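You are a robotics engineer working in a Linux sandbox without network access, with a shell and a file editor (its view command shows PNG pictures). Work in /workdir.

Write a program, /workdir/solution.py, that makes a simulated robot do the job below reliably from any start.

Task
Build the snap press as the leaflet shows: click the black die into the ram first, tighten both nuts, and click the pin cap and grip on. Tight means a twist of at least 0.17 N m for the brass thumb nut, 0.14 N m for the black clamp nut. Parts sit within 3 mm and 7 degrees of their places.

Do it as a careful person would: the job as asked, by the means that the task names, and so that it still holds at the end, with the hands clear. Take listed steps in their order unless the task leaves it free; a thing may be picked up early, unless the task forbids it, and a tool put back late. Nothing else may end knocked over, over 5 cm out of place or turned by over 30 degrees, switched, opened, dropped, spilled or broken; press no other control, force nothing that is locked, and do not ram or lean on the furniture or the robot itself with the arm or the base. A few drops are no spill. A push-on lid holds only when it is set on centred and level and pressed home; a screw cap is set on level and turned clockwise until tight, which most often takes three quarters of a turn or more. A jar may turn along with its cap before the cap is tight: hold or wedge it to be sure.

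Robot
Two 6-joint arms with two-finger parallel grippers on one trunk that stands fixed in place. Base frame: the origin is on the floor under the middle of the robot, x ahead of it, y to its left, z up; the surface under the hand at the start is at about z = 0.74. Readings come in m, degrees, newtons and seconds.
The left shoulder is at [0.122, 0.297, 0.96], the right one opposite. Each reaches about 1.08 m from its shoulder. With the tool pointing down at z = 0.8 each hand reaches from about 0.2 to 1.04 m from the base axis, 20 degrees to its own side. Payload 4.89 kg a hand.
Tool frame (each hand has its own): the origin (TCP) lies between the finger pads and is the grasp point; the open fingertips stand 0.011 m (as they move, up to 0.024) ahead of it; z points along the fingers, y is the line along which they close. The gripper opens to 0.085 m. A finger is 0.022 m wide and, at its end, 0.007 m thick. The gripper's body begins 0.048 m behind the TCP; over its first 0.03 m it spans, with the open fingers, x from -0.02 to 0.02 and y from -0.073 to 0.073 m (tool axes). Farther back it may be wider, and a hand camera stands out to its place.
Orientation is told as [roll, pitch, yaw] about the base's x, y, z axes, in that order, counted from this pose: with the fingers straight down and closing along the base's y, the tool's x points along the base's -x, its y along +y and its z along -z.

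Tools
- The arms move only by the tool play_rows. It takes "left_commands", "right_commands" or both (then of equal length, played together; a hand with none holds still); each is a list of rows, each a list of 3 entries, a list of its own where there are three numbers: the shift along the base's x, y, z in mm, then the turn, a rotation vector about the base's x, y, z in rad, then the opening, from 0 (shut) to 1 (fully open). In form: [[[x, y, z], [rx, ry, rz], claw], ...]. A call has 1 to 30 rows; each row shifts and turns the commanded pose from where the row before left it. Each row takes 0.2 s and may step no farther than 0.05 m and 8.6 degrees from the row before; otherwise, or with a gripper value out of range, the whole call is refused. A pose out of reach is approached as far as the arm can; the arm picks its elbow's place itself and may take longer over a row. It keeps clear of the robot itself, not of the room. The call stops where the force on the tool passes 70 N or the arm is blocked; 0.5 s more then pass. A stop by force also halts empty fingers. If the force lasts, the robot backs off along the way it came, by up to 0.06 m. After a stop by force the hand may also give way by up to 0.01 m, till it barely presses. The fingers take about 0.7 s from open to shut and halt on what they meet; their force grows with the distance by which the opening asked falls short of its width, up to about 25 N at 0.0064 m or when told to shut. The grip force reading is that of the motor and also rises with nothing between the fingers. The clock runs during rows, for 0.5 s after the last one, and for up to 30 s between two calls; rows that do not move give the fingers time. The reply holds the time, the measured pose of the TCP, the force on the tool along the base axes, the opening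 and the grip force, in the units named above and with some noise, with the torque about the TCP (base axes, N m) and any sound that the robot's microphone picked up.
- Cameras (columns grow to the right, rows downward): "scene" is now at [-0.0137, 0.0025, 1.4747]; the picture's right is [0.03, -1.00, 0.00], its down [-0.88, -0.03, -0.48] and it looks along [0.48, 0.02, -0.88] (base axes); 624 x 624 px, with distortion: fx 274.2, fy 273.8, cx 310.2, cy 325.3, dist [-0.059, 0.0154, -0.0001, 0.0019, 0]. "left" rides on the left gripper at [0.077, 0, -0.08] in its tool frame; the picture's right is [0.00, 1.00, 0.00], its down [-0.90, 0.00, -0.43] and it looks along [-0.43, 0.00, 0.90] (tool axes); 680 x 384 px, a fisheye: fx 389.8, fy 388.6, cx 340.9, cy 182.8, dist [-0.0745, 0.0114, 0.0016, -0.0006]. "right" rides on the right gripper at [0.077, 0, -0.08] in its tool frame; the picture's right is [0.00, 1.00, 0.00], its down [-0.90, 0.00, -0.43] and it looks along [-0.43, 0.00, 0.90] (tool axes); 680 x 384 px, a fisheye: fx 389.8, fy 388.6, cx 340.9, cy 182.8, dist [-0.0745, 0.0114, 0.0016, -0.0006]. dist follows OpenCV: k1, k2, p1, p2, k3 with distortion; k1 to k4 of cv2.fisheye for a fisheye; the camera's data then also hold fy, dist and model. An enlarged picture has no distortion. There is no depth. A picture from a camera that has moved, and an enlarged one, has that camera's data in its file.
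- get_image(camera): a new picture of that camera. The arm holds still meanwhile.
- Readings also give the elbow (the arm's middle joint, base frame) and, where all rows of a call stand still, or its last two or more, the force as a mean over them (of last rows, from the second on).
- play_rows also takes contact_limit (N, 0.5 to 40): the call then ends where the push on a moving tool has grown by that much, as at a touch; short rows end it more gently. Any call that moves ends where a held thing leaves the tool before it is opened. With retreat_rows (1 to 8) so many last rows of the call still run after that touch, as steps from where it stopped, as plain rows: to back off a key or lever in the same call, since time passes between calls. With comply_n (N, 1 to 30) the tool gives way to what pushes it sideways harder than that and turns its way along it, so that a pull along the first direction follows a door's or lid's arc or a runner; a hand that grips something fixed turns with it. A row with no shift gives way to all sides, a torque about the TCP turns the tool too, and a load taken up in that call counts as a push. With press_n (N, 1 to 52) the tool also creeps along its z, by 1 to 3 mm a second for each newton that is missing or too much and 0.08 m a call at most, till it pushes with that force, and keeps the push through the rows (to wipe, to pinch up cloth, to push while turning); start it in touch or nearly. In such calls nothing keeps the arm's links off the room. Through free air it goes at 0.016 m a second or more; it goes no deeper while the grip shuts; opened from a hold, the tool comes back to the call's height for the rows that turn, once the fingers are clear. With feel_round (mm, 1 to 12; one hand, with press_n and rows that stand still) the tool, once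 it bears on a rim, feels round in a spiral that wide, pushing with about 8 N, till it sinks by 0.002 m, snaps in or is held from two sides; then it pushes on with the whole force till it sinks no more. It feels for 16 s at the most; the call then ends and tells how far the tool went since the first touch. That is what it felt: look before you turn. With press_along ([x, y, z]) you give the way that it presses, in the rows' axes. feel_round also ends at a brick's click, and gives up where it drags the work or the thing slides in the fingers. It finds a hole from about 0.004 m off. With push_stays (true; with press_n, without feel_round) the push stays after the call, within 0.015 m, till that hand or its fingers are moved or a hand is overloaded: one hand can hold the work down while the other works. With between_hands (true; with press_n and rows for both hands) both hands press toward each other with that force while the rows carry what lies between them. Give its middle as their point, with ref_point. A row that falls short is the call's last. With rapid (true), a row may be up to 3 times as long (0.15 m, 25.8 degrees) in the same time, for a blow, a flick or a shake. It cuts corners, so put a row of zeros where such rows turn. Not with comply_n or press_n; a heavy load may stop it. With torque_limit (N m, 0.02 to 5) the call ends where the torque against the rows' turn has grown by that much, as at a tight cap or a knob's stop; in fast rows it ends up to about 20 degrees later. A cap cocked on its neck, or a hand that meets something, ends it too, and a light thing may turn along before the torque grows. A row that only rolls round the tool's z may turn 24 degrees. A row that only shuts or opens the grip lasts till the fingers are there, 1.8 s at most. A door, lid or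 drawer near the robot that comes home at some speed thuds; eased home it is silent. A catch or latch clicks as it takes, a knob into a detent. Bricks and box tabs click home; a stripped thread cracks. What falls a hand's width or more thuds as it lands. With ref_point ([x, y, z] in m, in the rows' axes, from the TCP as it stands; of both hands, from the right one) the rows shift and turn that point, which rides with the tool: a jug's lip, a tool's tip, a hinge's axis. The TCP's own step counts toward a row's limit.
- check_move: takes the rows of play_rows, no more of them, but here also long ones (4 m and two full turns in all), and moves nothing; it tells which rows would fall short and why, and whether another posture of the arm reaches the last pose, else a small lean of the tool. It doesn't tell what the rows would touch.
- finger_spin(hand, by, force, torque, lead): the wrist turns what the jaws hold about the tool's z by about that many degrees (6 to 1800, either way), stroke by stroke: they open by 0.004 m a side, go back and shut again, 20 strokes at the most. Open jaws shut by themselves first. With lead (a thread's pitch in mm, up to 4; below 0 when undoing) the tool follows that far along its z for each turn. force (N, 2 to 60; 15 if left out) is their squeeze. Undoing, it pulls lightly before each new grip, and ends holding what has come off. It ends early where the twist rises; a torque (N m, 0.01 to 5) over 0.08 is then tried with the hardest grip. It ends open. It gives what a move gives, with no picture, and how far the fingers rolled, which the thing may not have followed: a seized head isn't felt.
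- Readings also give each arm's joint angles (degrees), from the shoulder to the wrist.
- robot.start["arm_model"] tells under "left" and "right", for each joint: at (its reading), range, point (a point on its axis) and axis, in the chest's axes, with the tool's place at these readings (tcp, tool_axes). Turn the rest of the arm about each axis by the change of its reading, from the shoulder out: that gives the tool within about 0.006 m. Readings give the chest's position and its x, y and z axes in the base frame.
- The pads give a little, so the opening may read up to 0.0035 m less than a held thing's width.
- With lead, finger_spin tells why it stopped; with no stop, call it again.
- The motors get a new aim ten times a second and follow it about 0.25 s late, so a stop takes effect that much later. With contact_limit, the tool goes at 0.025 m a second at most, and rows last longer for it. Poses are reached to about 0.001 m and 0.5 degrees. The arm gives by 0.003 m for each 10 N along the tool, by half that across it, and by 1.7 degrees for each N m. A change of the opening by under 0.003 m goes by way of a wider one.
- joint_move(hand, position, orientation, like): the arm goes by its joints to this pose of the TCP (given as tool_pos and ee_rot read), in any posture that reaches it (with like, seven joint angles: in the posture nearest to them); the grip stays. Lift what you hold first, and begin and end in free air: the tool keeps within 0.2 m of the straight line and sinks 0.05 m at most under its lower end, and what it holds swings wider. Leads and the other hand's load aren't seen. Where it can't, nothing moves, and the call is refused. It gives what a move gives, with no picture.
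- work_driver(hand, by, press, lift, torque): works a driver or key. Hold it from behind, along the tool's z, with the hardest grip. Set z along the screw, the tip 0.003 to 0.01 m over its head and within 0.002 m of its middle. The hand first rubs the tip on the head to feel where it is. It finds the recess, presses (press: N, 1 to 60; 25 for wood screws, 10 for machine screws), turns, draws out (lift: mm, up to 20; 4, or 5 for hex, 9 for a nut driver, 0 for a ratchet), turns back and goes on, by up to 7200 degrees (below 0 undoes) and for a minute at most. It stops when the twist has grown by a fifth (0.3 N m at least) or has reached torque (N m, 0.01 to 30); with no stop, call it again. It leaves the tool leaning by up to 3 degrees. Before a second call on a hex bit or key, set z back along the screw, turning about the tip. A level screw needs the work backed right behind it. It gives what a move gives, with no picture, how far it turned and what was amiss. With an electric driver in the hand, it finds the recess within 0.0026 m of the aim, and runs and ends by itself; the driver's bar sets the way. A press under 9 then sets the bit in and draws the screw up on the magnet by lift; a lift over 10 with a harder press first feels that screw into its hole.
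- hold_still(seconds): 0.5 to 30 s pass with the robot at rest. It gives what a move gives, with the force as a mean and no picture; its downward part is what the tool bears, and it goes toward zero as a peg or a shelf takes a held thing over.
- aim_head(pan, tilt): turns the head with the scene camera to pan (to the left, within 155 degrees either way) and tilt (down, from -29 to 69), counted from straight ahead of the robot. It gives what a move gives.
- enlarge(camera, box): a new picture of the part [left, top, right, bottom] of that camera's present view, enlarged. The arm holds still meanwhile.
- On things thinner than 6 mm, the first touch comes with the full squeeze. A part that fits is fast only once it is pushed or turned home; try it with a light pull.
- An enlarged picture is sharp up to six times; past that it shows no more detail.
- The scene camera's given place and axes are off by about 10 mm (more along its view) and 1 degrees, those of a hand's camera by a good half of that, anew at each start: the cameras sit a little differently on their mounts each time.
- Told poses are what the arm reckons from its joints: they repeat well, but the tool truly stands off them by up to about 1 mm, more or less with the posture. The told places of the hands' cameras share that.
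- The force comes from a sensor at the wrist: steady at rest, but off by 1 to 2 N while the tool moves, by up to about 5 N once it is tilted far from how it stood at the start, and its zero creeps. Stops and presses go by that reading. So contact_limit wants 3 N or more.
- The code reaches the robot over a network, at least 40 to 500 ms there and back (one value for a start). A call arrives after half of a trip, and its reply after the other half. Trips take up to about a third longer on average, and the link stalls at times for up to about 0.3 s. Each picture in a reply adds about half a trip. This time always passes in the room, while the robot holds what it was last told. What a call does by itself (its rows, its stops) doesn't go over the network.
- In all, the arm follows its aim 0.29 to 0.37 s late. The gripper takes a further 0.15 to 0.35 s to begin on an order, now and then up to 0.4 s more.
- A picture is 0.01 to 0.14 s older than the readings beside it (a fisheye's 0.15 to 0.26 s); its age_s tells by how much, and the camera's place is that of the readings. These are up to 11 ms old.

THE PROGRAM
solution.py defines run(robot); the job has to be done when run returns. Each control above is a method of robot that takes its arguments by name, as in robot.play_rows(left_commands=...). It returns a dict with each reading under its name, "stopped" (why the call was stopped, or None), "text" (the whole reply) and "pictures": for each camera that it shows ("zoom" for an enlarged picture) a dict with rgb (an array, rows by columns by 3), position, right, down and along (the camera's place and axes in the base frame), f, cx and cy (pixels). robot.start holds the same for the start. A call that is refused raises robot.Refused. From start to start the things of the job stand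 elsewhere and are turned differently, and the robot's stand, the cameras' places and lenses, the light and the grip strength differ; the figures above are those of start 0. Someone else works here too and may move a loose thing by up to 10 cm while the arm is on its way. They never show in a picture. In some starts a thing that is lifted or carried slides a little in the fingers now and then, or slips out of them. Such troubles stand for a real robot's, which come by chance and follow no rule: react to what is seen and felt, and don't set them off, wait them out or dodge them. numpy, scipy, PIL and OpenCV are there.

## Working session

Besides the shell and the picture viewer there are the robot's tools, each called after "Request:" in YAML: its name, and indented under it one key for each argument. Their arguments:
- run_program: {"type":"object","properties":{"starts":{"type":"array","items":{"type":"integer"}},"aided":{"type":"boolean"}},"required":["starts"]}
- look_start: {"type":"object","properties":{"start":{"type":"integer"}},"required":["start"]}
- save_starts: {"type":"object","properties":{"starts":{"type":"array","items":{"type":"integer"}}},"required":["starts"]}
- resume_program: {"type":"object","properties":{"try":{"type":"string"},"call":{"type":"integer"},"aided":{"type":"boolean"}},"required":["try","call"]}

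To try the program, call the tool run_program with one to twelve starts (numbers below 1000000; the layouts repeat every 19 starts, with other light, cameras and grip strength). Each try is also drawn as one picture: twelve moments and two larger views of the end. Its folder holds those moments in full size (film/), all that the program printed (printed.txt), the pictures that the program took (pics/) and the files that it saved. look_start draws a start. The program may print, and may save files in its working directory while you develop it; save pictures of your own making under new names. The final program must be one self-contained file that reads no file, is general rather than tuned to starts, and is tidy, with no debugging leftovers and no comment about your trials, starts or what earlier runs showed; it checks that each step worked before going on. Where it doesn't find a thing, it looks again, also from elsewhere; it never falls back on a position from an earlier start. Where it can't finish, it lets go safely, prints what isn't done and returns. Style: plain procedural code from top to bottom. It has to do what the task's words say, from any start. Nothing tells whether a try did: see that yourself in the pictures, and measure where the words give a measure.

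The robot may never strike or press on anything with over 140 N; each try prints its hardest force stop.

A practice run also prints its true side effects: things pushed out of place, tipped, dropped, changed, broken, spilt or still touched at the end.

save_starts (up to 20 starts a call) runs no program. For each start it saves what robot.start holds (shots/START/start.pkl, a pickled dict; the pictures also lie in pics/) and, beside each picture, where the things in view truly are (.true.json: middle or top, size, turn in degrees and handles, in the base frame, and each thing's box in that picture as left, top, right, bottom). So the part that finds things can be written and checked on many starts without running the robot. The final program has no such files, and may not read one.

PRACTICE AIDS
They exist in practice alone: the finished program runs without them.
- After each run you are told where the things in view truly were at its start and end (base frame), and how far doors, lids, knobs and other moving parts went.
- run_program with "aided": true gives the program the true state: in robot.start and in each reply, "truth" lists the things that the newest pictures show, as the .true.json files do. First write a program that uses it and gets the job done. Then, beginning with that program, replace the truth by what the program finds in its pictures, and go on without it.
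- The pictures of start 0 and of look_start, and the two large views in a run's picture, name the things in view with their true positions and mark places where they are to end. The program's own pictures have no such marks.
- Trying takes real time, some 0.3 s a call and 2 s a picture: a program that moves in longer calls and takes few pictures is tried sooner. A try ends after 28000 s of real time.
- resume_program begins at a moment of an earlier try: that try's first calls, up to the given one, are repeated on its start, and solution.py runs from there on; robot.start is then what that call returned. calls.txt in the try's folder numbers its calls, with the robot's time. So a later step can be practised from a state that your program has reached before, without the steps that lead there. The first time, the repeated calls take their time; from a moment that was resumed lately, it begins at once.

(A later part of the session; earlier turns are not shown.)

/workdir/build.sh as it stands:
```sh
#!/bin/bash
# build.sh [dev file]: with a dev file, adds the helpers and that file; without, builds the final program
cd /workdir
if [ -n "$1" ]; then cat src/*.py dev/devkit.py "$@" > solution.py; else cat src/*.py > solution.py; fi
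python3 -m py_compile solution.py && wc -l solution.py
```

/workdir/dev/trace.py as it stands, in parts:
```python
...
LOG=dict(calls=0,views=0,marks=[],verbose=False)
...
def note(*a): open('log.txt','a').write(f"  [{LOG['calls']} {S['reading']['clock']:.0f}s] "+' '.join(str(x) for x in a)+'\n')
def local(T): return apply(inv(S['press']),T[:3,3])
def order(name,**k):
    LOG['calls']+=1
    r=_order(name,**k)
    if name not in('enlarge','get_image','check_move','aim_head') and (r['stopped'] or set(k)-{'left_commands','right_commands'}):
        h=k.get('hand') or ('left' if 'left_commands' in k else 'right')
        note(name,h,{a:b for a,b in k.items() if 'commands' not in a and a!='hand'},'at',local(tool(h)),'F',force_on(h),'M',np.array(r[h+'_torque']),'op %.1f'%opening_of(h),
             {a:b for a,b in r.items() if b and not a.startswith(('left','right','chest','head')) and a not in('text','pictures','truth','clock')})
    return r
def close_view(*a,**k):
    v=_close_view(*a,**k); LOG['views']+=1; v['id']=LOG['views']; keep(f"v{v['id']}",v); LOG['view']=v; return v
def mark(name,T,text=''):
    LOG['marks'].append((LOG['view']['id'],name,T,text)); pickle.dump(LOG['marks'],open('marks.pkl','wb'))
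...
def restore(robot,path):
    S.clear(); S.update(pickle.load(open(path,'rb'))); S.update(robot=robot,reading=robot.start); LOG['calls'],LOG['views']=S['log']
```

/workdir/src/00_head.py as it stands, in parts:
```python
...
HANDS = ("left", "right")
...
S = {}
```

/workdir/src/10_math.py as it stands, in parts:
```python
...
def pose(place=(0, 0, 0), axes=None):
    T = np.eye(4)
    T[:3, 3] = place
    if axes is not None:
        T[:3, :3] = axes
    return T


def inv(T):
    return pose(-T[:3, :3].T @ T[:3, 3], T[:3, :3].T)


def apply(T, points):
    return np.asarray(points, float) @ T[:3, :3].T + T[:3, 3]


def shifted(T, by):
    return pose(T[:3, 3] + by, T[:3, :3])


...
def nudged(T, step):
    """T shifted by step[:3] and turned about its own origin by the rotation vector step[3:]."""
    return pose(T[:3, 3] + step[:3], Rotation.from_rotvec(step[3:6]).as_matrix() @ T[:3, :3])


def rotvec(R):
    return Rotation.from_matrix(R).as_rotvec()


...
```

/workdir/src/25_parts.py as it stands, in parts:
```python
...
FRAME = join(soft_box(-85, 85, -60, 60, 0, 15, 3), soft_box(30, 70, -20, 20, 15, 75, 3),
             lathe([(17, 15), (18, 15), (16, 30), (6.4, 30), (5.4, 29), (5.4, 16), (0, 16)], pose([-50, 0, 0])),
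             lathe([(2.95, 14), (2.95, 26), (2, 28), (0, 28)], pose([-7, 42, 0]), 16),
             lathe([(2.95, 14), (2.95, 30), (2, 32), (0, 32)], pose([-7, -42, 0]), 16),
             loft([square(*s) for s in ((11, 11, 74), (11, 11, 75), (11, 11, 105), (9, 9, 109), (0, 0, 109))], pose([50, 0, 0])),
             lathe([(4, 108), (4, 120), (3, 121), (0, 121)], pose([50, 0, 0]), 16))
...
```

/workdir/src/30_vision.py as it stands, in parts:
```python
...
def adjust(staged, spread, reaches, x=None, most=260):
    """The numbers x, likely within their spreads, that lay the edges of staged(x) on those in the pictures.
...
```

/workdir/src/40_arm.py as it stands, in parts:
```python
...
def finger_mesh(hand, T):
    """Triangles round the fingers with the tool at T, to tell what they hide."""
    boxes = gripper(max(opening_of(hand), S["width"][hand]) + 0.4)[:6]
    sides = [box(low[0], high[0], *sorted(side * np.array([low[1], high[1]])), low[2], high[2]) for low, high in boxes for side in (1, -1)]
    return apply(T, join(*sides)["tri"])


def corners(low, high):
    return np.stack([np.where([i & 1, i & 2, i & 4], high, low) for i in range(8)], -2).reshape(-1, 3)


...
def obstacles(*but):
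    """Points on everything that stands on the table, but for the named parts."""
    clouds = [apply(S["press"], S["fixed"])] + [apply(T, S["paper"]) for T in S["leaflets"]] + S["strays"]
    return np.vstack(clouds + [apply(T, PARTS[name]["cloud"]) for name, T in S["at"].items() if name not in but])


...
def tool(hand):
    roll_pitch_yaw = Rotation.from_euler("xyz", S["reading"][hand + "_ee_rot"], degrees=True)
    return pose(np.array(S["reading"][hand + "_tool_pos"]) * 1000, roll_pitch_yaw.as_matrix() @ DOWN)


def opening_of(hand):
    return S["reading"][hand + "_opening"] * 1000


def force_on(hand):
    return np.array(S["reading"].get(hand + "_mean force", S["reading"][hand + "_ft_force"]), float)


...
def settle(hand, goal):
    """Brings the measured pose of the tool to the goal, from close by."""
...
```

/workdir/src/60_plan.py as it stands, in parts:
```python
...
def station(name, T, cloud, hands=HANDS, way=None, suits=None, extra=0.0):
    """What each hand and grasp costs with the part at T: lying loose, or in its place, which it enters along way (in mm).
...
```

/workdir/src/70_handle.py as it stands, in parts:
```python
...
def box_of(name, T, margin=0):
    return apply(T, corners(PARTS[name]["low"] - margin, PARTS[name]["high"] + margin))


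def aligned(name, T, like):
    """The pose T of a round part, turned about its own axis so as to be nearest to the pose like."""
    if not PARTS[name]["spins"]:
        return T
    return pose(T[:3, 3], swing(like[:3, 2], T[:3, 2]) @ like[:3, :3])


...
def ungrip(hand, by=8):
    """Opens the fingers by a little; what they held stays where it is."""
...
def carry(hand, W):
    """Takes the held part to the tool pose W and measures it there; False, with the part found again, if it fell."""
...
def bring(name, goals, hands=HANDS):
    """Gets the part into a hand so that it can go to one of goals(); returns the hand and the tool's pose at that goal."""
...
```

```bash
cd /workdir && cat src/60_plan.py src/70_handle.py dev/devkit.py dev/trace.py dev/m1.py dev/show.py dev/all.py
```

```text
# ---------------------------------------------------------------- choosing grasps

def grasps(name):
    """The ways to hold a part: tool poses in the part's axes, the part's widths there, and how poor each hold is."""
    if name not in S["grasps"]:
        info, found = PARTS[name], []
        for (width, points, axes), lean in ((hold, lean) for hold in info["holds"] for lean in range(0, 360, 15)):
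            R, reach, boxes = axes @ turn(Y, lean), tip(width), gripper(width + 2.4)
            spots, cloud, centre, options = points @ turn(Y, lean), info["cloud"] @ R, info["centre"] @ R, []
            low, high = spots.min(0), spots.max(0)
            step = max(3, (high[0] - low[0]) / 9)
            sideways = int(((high[0] - low[0]) / 2 + 7) / step)
            for x in (low[0] + high[0]) / 2 + step * np.arange(-sideways, sideways + 1):
                for z in np.arange(low[2] + 4, high[2] + 11, max(1.5, (high[2] - low[2]) / 12)) - reach:
                    on = spots[(abs(spots[:, 0] - x) < 10.5) & (abs(spots[:, 2] - z - reach + 18.5) < 17.5)]
                    if len(on) > 6:
                        mid = on.mean(0)
                        spread = np.sqrt(((on - mid) ** 2).sum(1).mean())
                        strain = info["grams"] * np.linalg.norm((centre - mid)[::2]) / (spread + 1) / 1000
                        depth = z + reach - mid[2]
                        options.append((0.6 * max(4.5 - spread, 0) + strain + ((mid[0] - x) / 9) ** 2 + 0.5 * max(5.5 - depth, 0) + 0.02 * depth, x, z))
            for cost, x, z in options:
                local = cloud - [x, 0, z]
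                local[:, 1] = abs(local[:, 1])
                if cost < 4 and box_gap(local, boxes[:2, 0], boxes[:2, 1]) > 0.8 and box_gap(local, boxes[2:, 0], boxes[2:, 1]) > 3:
                    found += [(pose(R @ [x, 0, z], R @ turn(Z, flip)), width, cost) for flip in ((0,) if info["spins"] else (0, 180))]
        S["grasps"][name] = [np.array(column) for column in zip(*found)]
    return S["grasps"][name]


def station(name, T, cloud, hands=HANDS, way=None, suits=None, extra=0.0):
    """What each hand and grasp costs with the part at T: lying loose, or in its place, which it enters along way (in mm).

    suits(tool poses, grasps) adds a cost of its own. The gaps to the cloud are looked into later, for the best ones only.
    """
    G, widths, _ = grasps(name)
    spins = np.array([T])
    if PARTS[name]["spins"]:
        T = T @ pose(axes=turn(Z, heading(T[2, :2]) * (abs(T[2, 2]) < 0.9999)))
        spins = np.array([T @ pose(axes=turn(Z, a)) for a in range(0, 360, 15)])
    down, askew = (np.einsum("sj,gj->gs", spins[:, 2, :3], G[:, :3, i]) for i in (2, 1))
    g, s = np.nonzero((down < -0.45) & (abs(askew) < 0.24) if way is None else (down < 0.1) & (abs(askew) < 0.4))
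    W = spins[s] @ G[g]
    base = (np.degrees(np.arccos(np.clip(-down[g, s], -1, 1))) / 42) ** 2 + 3 * abs(askew[g, s]) + extra
    for width in np.unique(widths):
        same = widths[g] == width
        room = np.minimum(headroom(W[same], width, 2), headroom(W[same], width + 16, None) - 2)
        base[same] += np.where(room < 1.2, np.inf, 0.3 * np.maximum(3 - room, 0))
    base = base + (suits(W, G[g]) if suits else 0)
    g, s, W, base = (a[np.isfinite(base)] for a in (g, s, W, base))
    cost = np.full((2, len(G), len(spins)), np.inf, np.float32)
    for hand in hands:
        spare, last, balls = posture(hand, W)
        spare = np.min([spare, posture(hand, W + pose(60 * Z) - np.eye(4))[0], (balls[..., 2].min(-1) - S["press"][2, 3] - 70) / 2], axis=0)
        cost[HANDS.index(hand), g, s] = base + np.where(spare < 2, np.inf, np.maximum(25 - spare, 0) * 0.04 + (last / 150) ** 2 * 0.5)
    return dict(spins=spins, cost=cost, best=cost.min(2), cloud=cloud, way=way, sure={})


def backed(W, by):
    return shifted(W, -by * W[:3, 2])


def look_into(name, place, h, g):
    """Adds the cost of tight gaps for a grasp's best turn at a station; True if that had been done already."""
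    s = place["cost"][h, g].argmin()
    if (h, g, s) in place["sure"]:
        return True
    G, widths, _ = grasps(name)
    W, way = place["spins"][s] @ G[g], place["way"]
    if way is None:
        poses, opening, least = [W, backed(W, 14), backed(W, 35), backed(W, HOVER), shifted(W, 15 * Z), shifted(W, 45 * Z)], widths[g] + 14, 1.5
    else:
        poses, opening, least = [W, shifted(W, -way / 2), shifted(W, -way), backed(W, 14), backed(W, 35)], widths[g] + 8, 0.8
    gap = 99
    for T in poses:
        gap = min(gap, clearance(HANDS[h], T, opening, place["cloud"]))
        if gap < least or posture(HANDS[h], T)[0] < 1:
            gap = -np.inf
            break
    if gap > 0 and clearance(HANDS[h], W, widths[g], place["cloud"]) < least:
        gap = -np.inf
    place["sure"][h, g, s] = W
    place["cost"][h, g, s] += 0.15 * max(3 + 5 * (way is None) - gap, 0)
    place["best"][h, g] = place["cost"][h, g].min()
    return False


def free_spots(name, cloud):
    """The roomiest places on the board, on each side of the frame and near the middle of the robot."""
    local = apply(inv(S["press"]), cloud)
    tall = cKDTree(local[local[:, 2] > 2, :2])
    margin = min(PARTS[name]["size"], 45) + 14
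    x, y = np.meshgrid(np.arange(-170 + margin, 111 - margin, 10), np.arange(-430 + margin, 431 - margin, 10))
    spots = np.c_[x.ravel(), y.ravel()]
    room = tall.query(spots)[0]
    world = apply(S["press"], np.c_[spots, 0 * room])
    worth = np.minimum(room, 100) - 0.1 * np.linalg.norm(world[:, :2] - [470, 0], axis=1)
    chosen = []
    for _ in range(4):
        chosen.append(world[worth.argmax()])
        worth[np.linalg.norm(world - chosen[-1], axis=1) < 130] = -np.inf
    return chosen


def resting(name, spot, down, yaw):
    R = turn(Z, yaw) @ swing(down, -Z)
    T = pose(spot - R @ PARTS[name]["centre"], R)
    return shifted(T, (spot[2] - apply(T, PARTS[name]["skin"])[:, 2].min()) * Z)


def stopovers(name, cloud, hands, downs=None):
    """Stations at which the part can be set down on the board."""
    info, places = PARTS[name], []
    tall = cKDTree(cloud[cloud[:, 2] > S["press"][2, 3] + 2, :2])
    for spot in free_spots(name, cloud):
        for down in downs or info["rests"]:
            upright = info["spins"] and abs(down[2]) > 0.99
            for yaw in [0] if upright else range(0, 360, 30):
                T = resting(name, spot, down, yaw)
                points = apply(T, info["skin"])
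                foot = points[points[:, 2] < spot[2] + 0.7]
                tippy = (middle(name, T)[2] - spot[2]) / max(np.ptp(foot[:, :2], axis=0).max(), 1)
                if tall.query(points[:, :2])[0].min() > 14 and floor(points, -8).min() > spot[2] - 1:
                    places.append(station(name, T, cloud, hands, extra=0.3 * tippy + 0.3 * (info["spins"] and not upright)))
    return places


def plan(name, goals, hands):
    """The first leg of the best way to take a part to one of the goal stations, with up to two stopovers.

    Returns the hand, the grasp's number, the tool's poses at both ends and whether the leg ends at a goal.
    """
    cloud, poor = obstacles(name), grasps(name)[2]
    start, stops = station(name, S["at"][name], cloud, hands), None
    for (h, g) in S["shunned"].get(name, []):
        start["cost"][h, g], start["best"][h, g] = np.inf, np.inf
    for _ in range(6000):
        layers = [np.array([goal["best"] for goal in goals])]
        if stops:
            via = np.array([stop["best"] for stop in stops])
            for _ in range(2):
                layers.append(via + (via + layers[-1].min(0) + poor).min((1, 2))[:, None, None] + 2.5)
        total = np.array([start["best"] + poor + layer.min(0) for layer in layers])
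        depth, h, g = np.unravel_index(total.argmin(), total.shape)
        if stops is None and total.min() > 7:
            stops = stopovers(name, cloud, hands)
            continue
        if not np.isfinite(total.min()):
            break
        legs = [(start, h, g)]
        for k in range(depth, -1, -1):
            place = (stops if k else goals)[layers[k][:, h, g].argmin()]
            legs.append((place, h, g))
            if k:
                h, g = np.unravel_index((place["best"] + layers[k - 1].min(0) + poor).argmin(), place["best"].shape)
                legs.append((place, h, g))
        if all([look_into(name, *leg) for leg in legs]):
            ends = [place["sure"][h, g, place["cost"][h, g].argmin()] for place, h, g in legs[:2]]
            S["last plan"] = total.min(), depth, [(HANDS[h], round(angle(p["sure"][h, g, p["cost"][h, g].argmin()][:3, 2], -Z))) for p, h, g in legs]
            return HANDS[legs[0][1]], legs[0][2], ends[0], ends[1], depth == 0
    raise RuntimeError(f"no hand can take the {name} to its place")


# ---------------------------------------------------------------- picking up, carrying and setting down

def box_of(name, T, margin=0):
    return apply(T, corners(PARTS[name]["low"] - margin, PARTS[name]["high"] + margin))


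def aligned(name, T, like):
    """The pose T of a round part, turned about its own axis so as to be nearest to the pose like."""
    if not PARTS[name]["spins"]:
        return T
    return pose(T[:3, 3], swing(like[:3, 2], T[:3, 2]) @ like[:3, :3])


def apart(name, T, U):
    """How far the points of a part are from each other, at most, between two of its poses."""
    points = PARTS[name]["skin"]
    return np.linalg.norm(apply(aligned(name, T, U), points) - apply(U, points), axis=1).max()


def look_at_loose(hand, name):
    """Measures a loose part afresh with the hand's camera; if it is not near its last place, it is sought everywhere."""
    old = S["at"][name]
    view = close_view(hand, box_of(name, old, 22))
    screens, eye, best = screens_for(view, name), view["T"][:3, 3], (0, None)
    if name in CRADLED and apart(name, old, S["press"] @ CRADLED[name]) < 6:
        T = fit([view], name, old, [3, 3, 0.7, 0.5, 0.5, 0.5], (4, 3, 2, 1, 0.6, 0.4), screens)
        best = likeness(view, name, T, screens), T
    elif inside(view, project(view, middle(name, old))):
        best = identify(view, name, project(view, middle(name, old)), 8 + 0.15 * PARTS[name]["size"], screens, old)
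        lean = 8 if may_lean(name, best[1]) else 0.2
        T = fit([view], name, best[1], [2, 2, 0.4 + 0.15 * lean, lean, lean, 3], (1, 0.7, 0.5, 0.4), screens)
        rest = nearest_rest(name, T)
        if np.linalg.norm(rotvec(rest)) < np.radians(3.5 if PARTS[name]["spins"] else 2):
            T = fit([view], name, grounded(name, turned(T, rest, middle(name, T)), eye), [2, 2, 0.4, 0.2, 0.2, 3], (0.7, 0.5, 0.4), screens)
        best = likeness(view, name, T, screens, True), T
    if best[0] > 0.62:
        S["at"][name] = aligned(name, best[1], old) if angle(best[1][:3, 2], old[:3, 2]) < 45 else best[1]
        if name == "spring" and angle(best[1][:3, 2], old[:3, 2]) > 135:
            S["at"][name] = aligned(name, best[1] @ pose([0, 0, 27.4], turn(X, 180)), old)
    else:
        del S["at"][name]
        if take_stock(wide_view(hand), [name]):
            seek([name])
    return apart(name, S["at"][name], old)


def holding(hand):
    """Whether the fingers still stand apart by the width of what they took."""
    return -5 < opening_of(hand) - S["width"][hand] < 2.5


def look_in_hand(hand):
    """Measures how the part sits in the fingers; False, with the hand emptied, if it is no longer there."""
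    name, H = S["held"][hand]
    if holding(hand):
        view = close_view(hand, box_of(name, tool(hand) @ H, 5))
        base, info, screens = view["tool"], PARTS[name], finger_mesh(hand, view["tool"])
        centre, best = pose(apply(H, info["centre"])), (0, None)
        for slid in (False, True):
            starts = [H]
            if slid:
                poses = [base @ turned(H, turn(Y, a), np.array([0, 0, tip(S["width"][hand]) - 7])) for a in range(-60, 61, 5)]
                ranked = scan(view, info["shape"], info["colour"], info["cloud"], poses, middle(name, base @ H), info["size"], 14)[:4]
                down = inv(base)[:3, :3] @ view["T"][:3, 1]
                starts = [shifted(inv(base) @ T, down * slide[1] / pixels_per_mm(view, middle(name, T))) for _, T, slide in ranked]
            for start in starts:
                moved = lambda x: nudged(centre, x) @ inv(centre) @ start
                spread = [6, 0.5, 6, 0.01, 0.1, 0.01] if slid else [1.2, 0.5, 1, 0.01, 0.04, 0.01]
                x = adjust(lambda x: [(view, info["shape"], base @ moved(x), screens)], spread, (2.5, 2, 1.4, 1, 0.7, 0.5, 0.35, 0.25))
                best = max(best, (likeness(view, name, base @ moved(x), screens) - 0.03 * slid, moved(x)), key=lambda b: b[0])
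            if best[0] > 0.85:
                break
        if best[0] > 0.5:
            S["held"][hand] = name, best[1]
        return True
    S["held"][hand], S["width"][hand] = None, 0
    return False


def grip(hand, width):
    """Shuts the fingers on something that wide; True if they met it."""
    S["width"][hand] = width
    set_claw(hand, width - 9)
    return holding(hand)


def ungrip(hand, by=8):
    """Opens the fingers by a little; what they held stays where it is."""
    if S["held"][hand]:
        name, H = S["held"][hand]
        S["at"][name] = tool(hand) @ H
    set_claw(hand, S["width"][hand] + by)
    S["held"][hand], S["width"][hand] = None, 0


def take(hand, name, g, W):
    """Picks a loose part up with grasp g; False if it lies otherwise than thought, or did not come along."""
    G, width = grasps(name)[0][g], grasps(name)[1][g]
    if S["busy"] != OTHER[hand]:
        park(OTHER[hand])
    S["claw"][hand] = width + 14
    go(hand, backed(W, HOVER))
    if look_at_loose(hand, name) > 4 + 0.04 * PARTS[name]["size"]:
        return False
    W = aligned(name, S["at"][name], W @ inv(G)) @ G
    W = shifted(W, max(1.2 - headroom(W, width, 2), 0) * Z)
    play(hand, [backed(W, 24)], stride=30)
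    reply = play(hand, [W, W], stride=5, contact_limit=7)
    met = not reply["stopped"] and grip(hand, width)
    if met:
        S["held"][hand] = name, inv(tool(hand)) @ S["at"].pop(name)
        play(hand, [shifted(W, 6 * Z)], stride=3)
        play(hand, [shifted(W, 45 * Z)] * 2, stride=15)
        if look_in_hand(hand):
            return True
        S["at"][name] = W @ inv(G)
    S["width"][hand] = 0
    set_claw(hand, max(width, opening_of(hand)) + 14)
    play(hand, [backed(S["aim"][hand], HOVER)], stride=25)
    look_at_loose(hand, name)
    return False


def carry(hand, W):
    """Takes the held part to the tool pose W and measures it there; False, with the part found again, if it fell."""
    name = S["held"][hand][0]
    try:
        go(hand, W)
    except RuntimeError:
        if holding(hand):
            raise
    if look_in_hand(hand):
        return True
    seek([name])
    return False


def set_down(hand, W):
    """Lowers the held part on to the board with the tool about at W, lets go and backs away."""
    name, H = S["held"][hand]
    T = W @ H
    if carry(hand, shifted(W, 30 * Z)):
        H = S["held"][hand][1]
        T = turned(W @ H, nearest_rest(name, W @ H), middle(name, T))
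        T = shifted(T, (S["press"][2, 3] - apply(T, PARTS[name]["skin"])[:, 2].min()) * Z)
        W = T @ inv(H)
        play(hand, [shifted(W, 3 * Z)] * 2, stride=12, twist=4)
        play(hand, [shifted(W, -2.5 * Z)], stride=0.7, contact_limit=3)
        ungrip(hand, 12)
        play(hand, [backed(S["aim"][hand], 12), backed(S["aim"][hand], HOVER)], stride=15)
        look_at_loose(hand, name)


def bring(name, goals, hands=HANDS):
    """Gets the part into a hand so that it can go to one of goals(); returns the hand and the tool's pose at that goal."""
    S["shunned"][name] = []
    for _ in range(10):
        hand, g, W, then, last = plan(name, goals(), hands)
        if take(hand, name, g, W):
            if last:
                return hand, then
            set_down(hand, then)
    raise RuntimeError(f"the {name} cannot be picked up")

# ======================= development helpers
import pickle, time, os
from PIL import Image
np.set_printoptions(precision=2, suppress=True, linewidth=200)
TRUE={"brass die":"brass die","edge guide":"edge guide","head":"press head","spring":"return spring","ram":"ram","lever":"press lever","pin":"pivot pin","thumb nut":"brass thumb nut","clamp nut":"black clamp nut","black die":"black die","grip":"lever grip","cap":"pin cap"}
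def keep(name,view):
    pickle.dump({k:v for k,v in view.items() if k not in('soft','rgb')},open(name+'.pkl','wb')); Image.fromarray(view['rgb']).save(name+'.png',compress_level=1); return view
def loadv(name):
    v=pickle.load(open(name+'.pkl','rb')); v['rgb']=np.array(Image.open(name+'.png').convert('RGB')); v['soft']=[]; return v
def dump(name): pickle.dump(dict({k:v for k,v in S.items() if k not in('robot','reading')},grasps={},reading={k:v for k,v in S.get('reading',{}).items() if k not in('pictures',)}),open(name+'.state','wb'))
def truth_world(truth):
    T={t['name']:t for t in truth}
    S['press']=pose(np.array(T['press frame']['centre'])*1000*[1,1,0]+[0,0,749.3])
    t=T['snap press leaflet']; S['leaflets']=[(pose(np.array(t['centre'])*1000*[1,1,0]+[0,0,740],turn(Z,t['yaw']+90))@pose([-96.5,0,0]))]
    return T
def draw(view,items,size=480,crop=None,rot=True):
    im=view['rgb'].copy(); uvs=[]
    for shape,T,*sc in items:
        i=outline(shape,T,view,sc[0] if sc else None,most=700); uvs.append(project(view,apply(T,shape['point'][i])))
    lo=np.zeros(2); w=max(im.shape)
    if crop and uvs and len(uvs[0]): uv=uvs[0]; c=(uv.max(0)+uv.min(0))/2; w=np.ptp(uv,axis=0).max()*crop+10; lo=c-w/2
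    k=size/w
    if k<0.7: im=cv2.GaussianBlur(im,(0,0),0.4/k)
    im=cv2.warpAffine(im,np.array([[k,0,-lo[0]*k],[0,k,-lo[1]*k]]),(size,size if crop else int(im.shape[0]*k)),flags=cv2.INTER_CUBIC)
    for uv,col in zip(uvs,[(255,0,255),(0,255,255),(255,128,0)]*9):
        for u in (uv-lo)*k: cv2.circle(im,(int(u[0]*16),int(u[1]*16)),10,col,-1,cv2.LINE_AA,4)
    return np.ascontiguousarray(im[::-1,::-1] if rot and view['camera']!='scene' else im)
def label(im,text):
    for k,t in enumerate(text.split('\n')):
        cv2.putText(im,t,(3,13+14*k),0,0.42,(0,0,0),3); cv2.putText(im,t,(3,13+14*k),0,0.42,(255,255,255),1)
    return im
def tile(ims,cols,name='pics/a.png'):
    h=max(i.shape[0] for i in ims); w=max(i.shape[1] for i in ims); rows=-(-len(ims)//cols)
    W=np.zeros((h*rows,w*cols,3),np.uint8)
    for k,i in enumerate(ims): W[h*(k//cols):h*(k//cols)+i.shape[0],w*(k%cols):w*(k%cols)+i.shape[1]]=i
    Image.fromarray(W).save(name)
# ---- tracing
LOG=dict(calls=0,views=0,marks=[],verbose=False)
_order,_close_view,_plan,_likeness,_look_in_hand,_look_at_loose=order,close_view,plan,likeness,look_in_hand,look_at_loose
def say(*a): print(*a,flush=True); open('log.txt','a').write(' '.join(str(x) for x in a)+'\n')
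def note(*a): open('log.txt','a').write(f"  [{LOG['calls']} {S['reading']['clock']:.0f}s] "+' '.join(str(x) for x in a)+'\n')
def local(T): return apply(inv(S['press']),T[:3,3])
def order(name,**k):
    LOG['calls']+=1
    r=_order(name,**k)
    if name not in('enlarge','get_image','check_move','aim_head') and (r['stopped'] or set(k)-{'left_commands','right_commands'}):
        h=k.get('hand') or ('left' if 'left_commands' in k else 'right')
        note(name,h,{a:b for a,b in k.items() if 'commands' not in a and a!='hand'},'at',local(tool(h)),'F',force_on(h),'M',np.array(r[h+'_torque']),'op %.1f'%opening_of(h),
             {a:b for a,b in r.items() if b and not a.startswith(('left','right','chest','head')) and a not in('text','pictures','truth','clock')})
    return r
def close_view(*a,**k):
    v=_close_view(*a,**k); LOG['views']+=1; v['id']=LOG['views']; keep(f"v{v['id']}",v); LOG['view']=v; return v
def mark(name,T,text=''):
    LOG['marks'].append((LOG['view']['id'],name,T,text)); pickle.dump(LOG['marks'],open('marks.pkl','wb'))
def plan(name,*a):
    t=time.time(); r=_plan(name,*a); note('plan',name,S['last plan'],'%.1fs'%(time.time()-t)); return r
def look_in_hand(h):
    n,H=S['held'][h]; ok=_look_in_hand(h)
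    if ok:
        v=LOG['view']; H2=S['held'][h][1]; l=_likeness(v,n,v['tool']@H2,finger_mesh(h,v['tool']))
        note('in hand',n,'v%d'%v['id'],'l %.2f'%l,'mid',middle(n,H2),'d',middle(n,H2)-middle(n,H),np.degrees(rotvec(H2[:3,:3]@H[:3,:3].T)),'op %.1f'%opening_of(h),'Fz %.1f'%force_on(h)[2],'tool',(inv(tool(h))@v['tool'])[:3,3]); mark(n,v['tool']@H2,'held %.2f'%l)
    else: say('LOST',n,opening_of(h))
    return ok
def look_at_loose(h,n):
    old=S['at'][n]; d=_look_at_loose(h,n); v=LOG['view']; T=S['at'][n]; l=_likeness(v,n,T,screens_for(v,n))
    note('loose',n,'v%d'%v['id'],'l %.2f'%l,'moved %.1f'%d,middle(n,T)-middle(n,old),'at',local(T),'tilt %.1f'%angle(T[:3,2],Z)); mark(n,T,'loose %.2f'%l); return d
def checkpoint(name):
    order('hold_still',seconds=0.5); S['log']=(LOG['calls'],LOG['views']); dump(name); say('==',name,'call',LOG['calls'],'t %.0f'%S['reading']['clock'])
def restore(robot,path):
    S.clear(); S.update(pickle.load(open(path,'rb'))); S.update(robot=robot,reading=robot.start); LOG['calls'],LOG['views']=S['log']
def run(robot):
    begin(robot); survey(); checkpoint('surveyed')
    say('press',S['press'][:3,3],{n:local(T).round() for n,T in S['at'].items()})
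    for h in HANDS: say(h,S['fix'][h][:3,3],np.degrees(rotvec(S['fix'][h][:3,:3])))
    seat=S['press']@pose([-50,0,18])
    hand,W=bring('brass die',lambda:[station('brass die',seat,obstacles('brass die'),way=-25*Z)])
    carry(hand,shifted(W,25*Z)); checkpoint('die over anvil')
    v=close_view(hand,apply(S['press'],corners([-85,-60,0],[40,60,30]))); sc=screens_for(v)
    x=adjust(lambda x:[(v,FRAME,nudged(S['press'],x),np.vstack([finger_mesh(hand,v['tool'])]))],[1,1,1,.003,.003,.005],(2,1.5,1,.7,.5,.4)); say('frame',x); mark('frame',nudged(S['press'],x))
exec(open('dev/all.py').read())
import sys
d=sys.argv[1]; ids=[int(a) for a in sys.argv[2:]]; M=pickle.load(open(d+'/marks.pkl','rb')); ims=[]
if ids: M=[m for i in ids for m in ([m for m in M if m[0]==i] or [(i,None,None,'')])]
M=M[-18:]; size=520 if len(M)<=3 else 390 if len(M)<=8 else 260
for i,n,T,t in M:
    v=loadv(f'{d}/v{i}'); ims.append(label(draw(v,[(FRAME if n=='frame' else PARTS[n]['shape'],T)] if n else [],size,None),f'v{i} {n} {t}'))
tile(ims,min(len(ims),1560//size))
import glob as _g
for _f in sorted(_g.glob('/workdir/src/*.py'))+['/workdir/dev/devkit.py']: exec(compile(open(_f).read(),_f,'exec'))
```

```bash
cd /workdir && ls runs/010_start12 | head -50; cat runs/010_start12/log.txt | tail -50 | cut -c1-260; ls start0/pics; cat start0/pics/000_scene.json | head -50
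```

```text
calls.txt
die over anvil.state
film
film.png
log.txt
marks.pkl
pics
printed.txt
solution.py
surveyed.state
v1.pkl
v1.png
v10.pkl
v10.png
v11.pkl
v11.png
v12.pkl
v12.png
v13.pkl
v13.png
v14.pkl
v14.png
v15.pkl
v15.png
v16.pkl
v16.png
v17.pkl
v17.png
v18.pkl
v18.png
v19.pkl
v19.png
v2.pkl
v2.png
v20.pkl
v20.png
v3.pkl
v3.png
v4.pkl
v4.png
v5.pkl
v5.png
v6.pkl
v6.png
v7.pkl
v7.png
v8.pkl
v8.png
v9.pkl
v9.png
  [47 73s] hold_still right {'seconds': 0.5} at [ -96.28 -461.3   339.6 ] F [0.64 0.44 0.48] M [-0.08  0.12 -0.01] op 85.2 {}
== surveyed call 47 t 73
press [537.76 -50.05 749.7 ] {'lever': array([  70., -110.,   22.]), 'pin': array([ -30., -176.,   18.]), 'black die': array([ 50., 359.,   0.]), 'clamp nut': array([ -87., -239.,    0.]), 'head': array([ 61., 290.,   0.]), 'thumb nut': array([  97., -309.,   
left [-3.94  0.39 12.45] [ 0.13 -0.25  0.21]
right [ 1.1  -2.31  0.25] [ 0.26 -0.18 -0.17]
  [47 73s] plan brass die (np.float64(1.5269914156513242), np.int64(0), [('right', 0), ('right', 0)]) 5.9s
  [50 86s] loose brass die v17 l 1.13 moved 0.9 [-0.84  0.38  0.14] at [ -9.67 119.39   0.14] tilt 0.0
  [52 90s] play_rows right {'contact_limit': 7} at [ -8.56 117.73  37.5 ] F [ 0.2 -0.1  0. ] M [0.02 0.02 0.01] op 36.4 {}
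  [56 95s] in hand brass die v18 l 1.07 mid [ 0.07  0.37 21.6 ] d [-0.01 -1.54 -0.16] [-0.26  0.    0.  ] op 22.1 Fz -1.1 tool [-0.34  0.12  0.28]
  [59 97s] in hand brass die v19 l 1.13 mid [ 0.11  0.11 21.53] d [ 0.04 -0.25 -0.07] [ 0.14 -0.09  0.  ] op 22.1 Fz -0.5 tool [-0.07  0.17  0.21]
  [60 99s] hold_still right {'seconds': 0.5} at [-48.36  -2.37  80.3 ] F [ 0.92 -0.04 -0.48] M [0.01 0.11 0.  ] op 22.1 {}
== die over anvil call 60 t 99
frame [ 0.08  0.52  0.19  0.   -0.    0.  ]
000_left.json
000_left.png
000_right.json
000_right.png
000_scene.json
000_scene.png
{"position": [-0.0137, 0.0025, 1.4747], "right": [0.0343, -0.9994, 0.0], "down": [-0.8772, -0.0301, -0.4793], "along": [0.479, 0.0164, -0.8777], "f": 274.2, "cx": 310.2, "cy": 325.3, "fy": 273.8, "dist": [-0.059, 0.0154, -0.0001, 0.0019, 0], "model": "radial", "age_s": 0.018}
```

```bash
cd /workdir && python3 dev/show.py runs/010_start12 && tail -20 runs/010_start12/printed.txt | cut -c1-300; tail -20 runs/010_start12/calls.txt | cut -c1-200
```

```text
== surveyed call 47 t 73
press [537.76 -50.05 749.7 ] {'lever': array([  70., -110.,   22.]), 'pin': array([ -30., -176.,   18.]), 'black die': array([ 50., 359.,   0.]), 'clamp nut': array([ -87., -239.,    0.]), 'head': array([ 61., 290.,   0.]), 'thumb nut': array([  97., -309.,    0.]), 'cap': array([-108., -378.,    0.
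left [-3.94  0.39 12.45] [ 0.13 -0.25  0.21]
right [ 1.1  -2.31  0.25] [ 0.26 -0.18 -0.17]
== die over anvil call 60 t 99
frame [ 0.08  0.52  0.19  0.   -0.    0.  ]
42 61.9 s check_move
43 65.4 s play_rows
44 65.5 s enlarge
45 65.7 s check_move
46 70.8 s play_rows
47 73.1 s hold_still
48 79.4 s check_move
49 86.2 s play_rows
50 86.3 s enlarge
51 87.7 s play_rows
52 89.7 s play_rows
53 91.8 s play_rows
54 93.2 s play_rows
55 94.7 s play_rows
56 94.8 s enlarge
57 95.0 s check_move
58 97.4 s play_rows
59 97.5 s enlarge
60 98.7 s hold_still
61 98.8 s enlarge
```

View /workdir/start0/pics/000_scene.png

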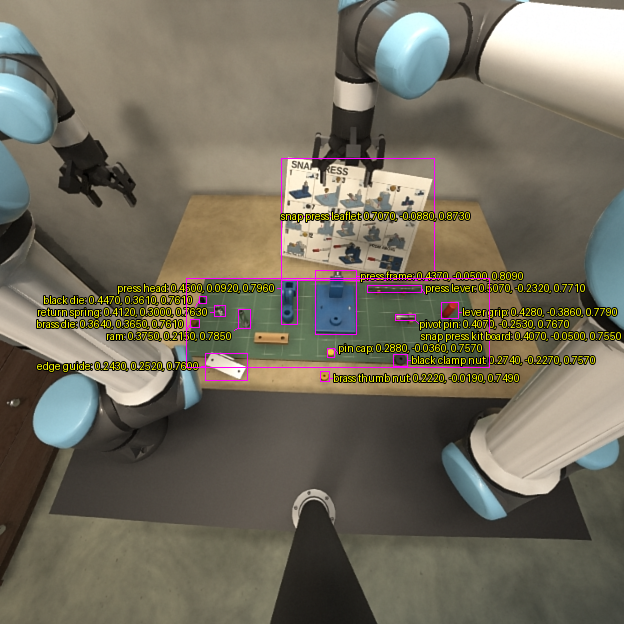

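View /workdir/pics/a.png

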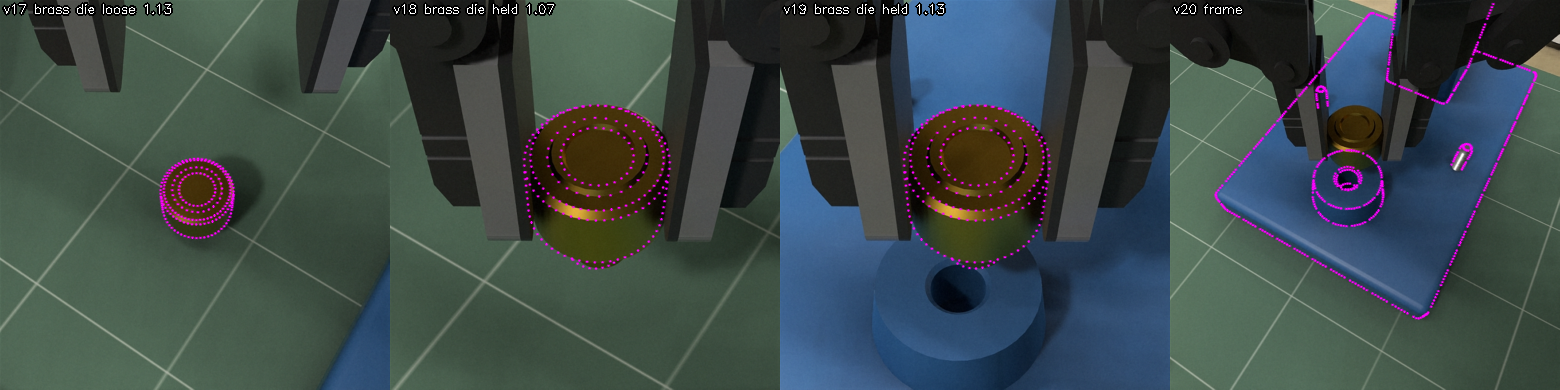

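```bash
cd /workdir && python3 - <<'E'
import re
p='dev/trace.py'; s=open(p).read()
s+='''
_play=play
def play(hand,path,*a,**k):
    r=_play(hand,path,*a,**k)
    if LOG['verbose']: note('play',hand,'off',tool(hand)[:3,3]-path[-1][:3,3],np.degrees(rotvec(tool(hand)[:3,:3]@path[-1][:3,:3].T)),'F',force_on(hand),'op %.1f'%opening_of(hand))
    return r
'''
open(p,'w').write(s)
E
cat > dev/m2.py <<'E'
def run(robot):
    restore(robot,'/workdir/runs/010_start12/surveyed.state'); LOG['verbose']=True
    for h in HANDS: note(h,tool(h)[:3,3]-S['aim'][h][:3,3])
    seat=S['press']@pose([-50,0,18])
    hand,W=bring('brass die',lambda:[station('brass die',seat,obstacles('brass die'),way=-25*Z)])
    carry(hand,shifted(W,25*Z))
    for _ in range(2): order('hold_still',seconds=1); note(tool(hand)[:3,3]-S['aim'][hand][:3,3])
    v=close_view(hand,apply(S['press'],corners([-85,-60,0],[40,60,30])))
    x=adjust(lambda x:[(v,FRAME,nudged(S['press'],x),np.vstack([finger_mesh(hand,v['tool'])]))],[1,1,1,.003,.003,.005],(2,1.5,1,.7,.5,.4)); note('frame',x)
    H=S['held'][hand][1]
    W=aligned('brass die',nudged(S['press'],x)@pose([-50,0,18]),tool(hand)@H)@inv(H)
    play(hand,[shifted(W,15*Z)]); settle(hand,shifted(W,15*Z))
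    note('W',local(W))
    r=play(hand,[shifted(S['aim'][hand],-18*Z)],stride=1,contact_limit=5); note(r['text'])
    r=play(hand,[S['aim'][hand]]*5,press_n=10,press_along=[0,0,-1]); note(r['text'])
    ungrip(hand); play(hand,[shifted(S['aim'][hand],40*Z)]); close_view(hand,box_of('brass die',seat,20)); mark('brass die',seat)
E
./build.sh dev/trace.py dev/m2.py
```

```text
1563 solution.py
```

Request:
resume_program:
  try: "010_start12"
  call: 47

```text
start 12: the program ran to its end; ended at 113 s after 24 calls; force stops 0; side effects: none; picture: runs/011_start12/film.png
truly, at the start (base frame, m): brass die middle [0.528, 0.069, 0.761], turned -43.0 degrees; edge guide middle [0.336, -0.008, 0.76], turned 119.0 degrees; press head middle [0.555, 0.212, 0.796], turned 124.0 degrees; return spring middle [0.509, 0.376, 0.763], turned 155.0 degrees; ram middle [0.616, 0.373, 0.785], turned 135.0 degrees; press lever middle [0.607, -0.232, 0.771], turned 0.0 degrees; pivot pin middle [0.507, -0.253, 0.767], turned -103.0 degrees; brass thumb nut middle [0.634, -0.359, 0.757], turned -168.0 degrees; black clamp nut middle [0.45, -0.289, 0.757], turned -152.0 degrees; black die middle [0.587, 0.309, 0.761], turned 136.0 degrees; lever grip middle [0.488, -0.414, 0.779], turned 157.0 degrees; pin cap middle [0.429, -0.428, 0.757], turned -21.0 degrees; press frame middle [0.537, -0.05, 0.809], turned -90.0 degrees; snap press leaflet middle [0.782, -0.08, 0.873], turned -91.0 degrees; snap press kit board middle [0.507, -0.05, 0.755], turned -90.0 degrees
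truly, at the end (base frame, m): brass die middle [0.488, -0.05, 0.779], turned -46.0 degrees; edge guide middle [0.336, -0.008, 0.76], turned 119.0 degrees; press head middle [0.555, 0.212, 0.796], turned 124.0 degrees; return spring middle [0.509, 0.376, 0.763], turned 155.0 degrees; ram middle [0.616, 0.373, 0.785], turned 135.0 degrees; press lever middle [0.607, -0.232, 0.771], turned 0.0 degrees; pivot pin middle [0.507, -0.253, 0.767], turned -103.0 degrees; brass thumb nut middle [0.634, -0.359, 0.757], turned -168.0 degrees; black clamp nut middle [0.45, -0.289, 0.757], turned -152.0 degrees; black die middle [0.587, 0.309, 0.761], turned 136.0 degrees; lever grip middle [0.488, -0.414, 0.779], turned 157.0 degrees; pin cap middle [0.429, -0.428, 0.757], turned -21.0 degrees; press frame middle [0.537, -0.05, 0.809], turned -90.0 degrees; snap press kit board middle [0.507, -0.05, 0.755], turned -90.0 degrees; snap press leaflet middle [0.782, -0.08, 0.873], turned -91.0 degrees
```

```bash
cd /workdir && cut -c1-700 runs/011_start12/log.txt | grep -v -e joint -e elbow -e chest -e "^head" -e "^left"
```

```text
  [47 73s] left [ 0.9 -0.9  0.2]
  [47 73s] right [ 0.4 -1.   0.3]
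  [47 73s] plan brass die (np.float64(1.5269914156513242), np.int64(0), [('right', 0), ('right', 0)]) 5.9s
  [49 86s] play right off [ 1.42 -2.18 -0.15] [-0.14  0.06 -0.07] F [ 0.4 -1.  -0.3] op 36.4
  [50 86s] loose brass die v17 l 1.14 moved 0.9 [-0.91  0.2   0.14] at [ -9.74 119.21   0.14] tilt 0.0
  [51 88s] play right off [ 1.07 -1.99 -0.19] [-0.14  0.03 -0.07] F [-0.1 -0.5 -0.4] op 36.4
  [52 90s] play_rows right {'contact_limit': 7} at [ -8.06 117.33  37.5 ] F [ 0.7 -0.1 -0.1] M [0.02 0.1  0.  ] op 36.4 {}
  [52 90s] play right off [ 1.67 -1.89  0.11] [-0.14  0.03 -0.07] F [ 0.7 -0.1 -0.1] op 36.4
  [53 92s] play right off [ 1.77 -1.89  0.31] [-0.14  0.03 -0.07] F [0.39 0.12 0.18] op 22.1
  [54 93s] play right off [ 1.47 -1.59 -0.09] [-0.14  0.03 -0.07] F [ 0.2 -0.6 -1.6] op 22.1
  [55 95s] play right off [ 1.27 -1.99  0.11] [-0.14  0.03 -0.07] F [ 0.6 -0.7 -1.1] op 22.1
  [56 95s] in hand brass die v18 l 0.91 mid [ 0.68  0.7  20.84] d [ 0.25 -1.88 -0.81] [-0.22  0.24  0.  ] op 22.1 Fz -1.1 tool [-0.29  0.04  0.01]
  [58 98s] play right off [ 1.54 -1.98 -0.04] [ 0.01 -0.22 -0.05] F [ 0.6  0.3 -0.5] op 22.1
  [59 98s] in hand brass die v19 l 1.13 mid [ 0.52  0.02 21.07] d [-0.16 -0.68  0.24] [-0.01 -0.03 -0.  ] op 22.1 Fz -0.5 tool [-0.16  0.35  0.32]
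  [60 99s] hold_still right {'seconds': 1} at [-48.46  -1.97  80.2 ] F [ 0.68 -0.06 -0.37] M [0.03 0.1  0.01] op 22.1 {}
  [60 99s] [ 1.54 -1.98 -0.04]
  [61 101s] hold_still right {'seconds': 1} at [-48.46  -1.87  80.2 ] F [ 0.68 -0.14 -0.44] M [0.06 0.09 0.  ] op 22.1 {}
  [61 101s] [ 1.54 -1.88 -0.04]
  [62 101s] frame [-0.23  0.54  0.19  0.   -0.   -0.  ]
  [63 102s] play right off [ 1.73 -1.83  0.25] [ 0.15  0.14 -0.  ] F [ 0.5 -0.4  0. ] op 22.1
  [64 103s] play right off [ 1.45 -1.57  0.11] [-0.14  0.26 -0.  ] F [ 0.7 -0.2 -0.6] op 22.1
  [65 104s] play right off [ 1.28 -1.4  -0.24] [ 0.   -0.18 -0.  ] F [ 1.  -0.2 -0.8] op 22.1
  [66 106s] play right off [ 1.81 -2.33 -0.39] [ 0.16 -0.03 -0.  ] F [ 1.   0.4 -1. ] op 22.1
  [66 106s] W [-49.89   0.86  55.15]
  [67 108s] play_rows right {'contact_limit': 5} at [-50.06   0.32  65.5 ] F [-0.4 -0.2 -1. ] M [ 0.02  0.03 -0.01] op 22.1 {'stopped': "stopped in row 9 (right hand): the force on the tool changed by as much as was asked; the commanded pose now lies on the row's line, as far along as the tool got", 'stopped in row 9 (right hand)': "the force on the tool changed by as much as was asked; the commanded pose now lies on the row's line, as far along as the tool got"}
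  [67 108s] play right off [ 1.11 -1.93 13.11] [ 0.16 -0.03 -0.  ] F [-0.4 -0.2 -1. ] op 22.1
  [67 108s] clock: 108.0
right_tool_pos: [0.4877, -0.0496, 0.8152]
right_ee_rot: [-0.1, -0.1, 29.8]
right_ft_force: [-0.4, -0.2, -1.0]
right_torque: [0.02, 0.03, -0.01]
right_opening: 0.0221
right_grip_force: 36.6
stopped in row 9 (right hand): the force on the tool changed by as much as was asked; the commanded pose now lies on the row's line, as far along as the tool got
  [68 110s] play_rows right {'press_n': 10, 'press_along': [0, 0, -1]} at [-49.96   0.42  55.9 ] F [-0.9  -1.18  6.1 ] M [-0.06  0.21  0.  ] op 22.1 {}
  [68 110s] play right off [ 0.1  0.1 -9.6] [ 0.05 -0.09 -0.  ] F [-0.9  -1.18  6.1 ] op 22.1
  [68 110s] clock: 109.8
right_tool_pos: [0.4878, -0.0495, 0.8056]
right_ee_rot: [-0.1, -0.2, 29.8]
right_ft_force: [-1.9, -1.8, 13.0]
right_mean force: [-0.9, -1.18, 6.1]
right_torque: [-0.06, 0.21, 0.0]
right_opening: 0.0221
right_grip_force: 37.6
  [69 112s] play right off [-0.1 -0.1  0. ] [0. 0. 0.] F [0.47 0.03 0.12] op 30.4
  [70 112s] play right off [ 0.3 -0.4 -5.6] [0. 0. 0.] F [-0.1 -0.2 -0.1] op 30.4
```

```bash
cd /workdir && head -3 runs/011_start12/calls.txt; tail -3 runs/011_start12/calls.txt; ls pics | head -40
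```

```text
1 0.2 s check_move
2 3.9 s play_rows
3 4.0 s check_move
69 111.6 s play_rows
70 112.5 s play_rows
71 112.6 s enlarge
a.png
b.png
```

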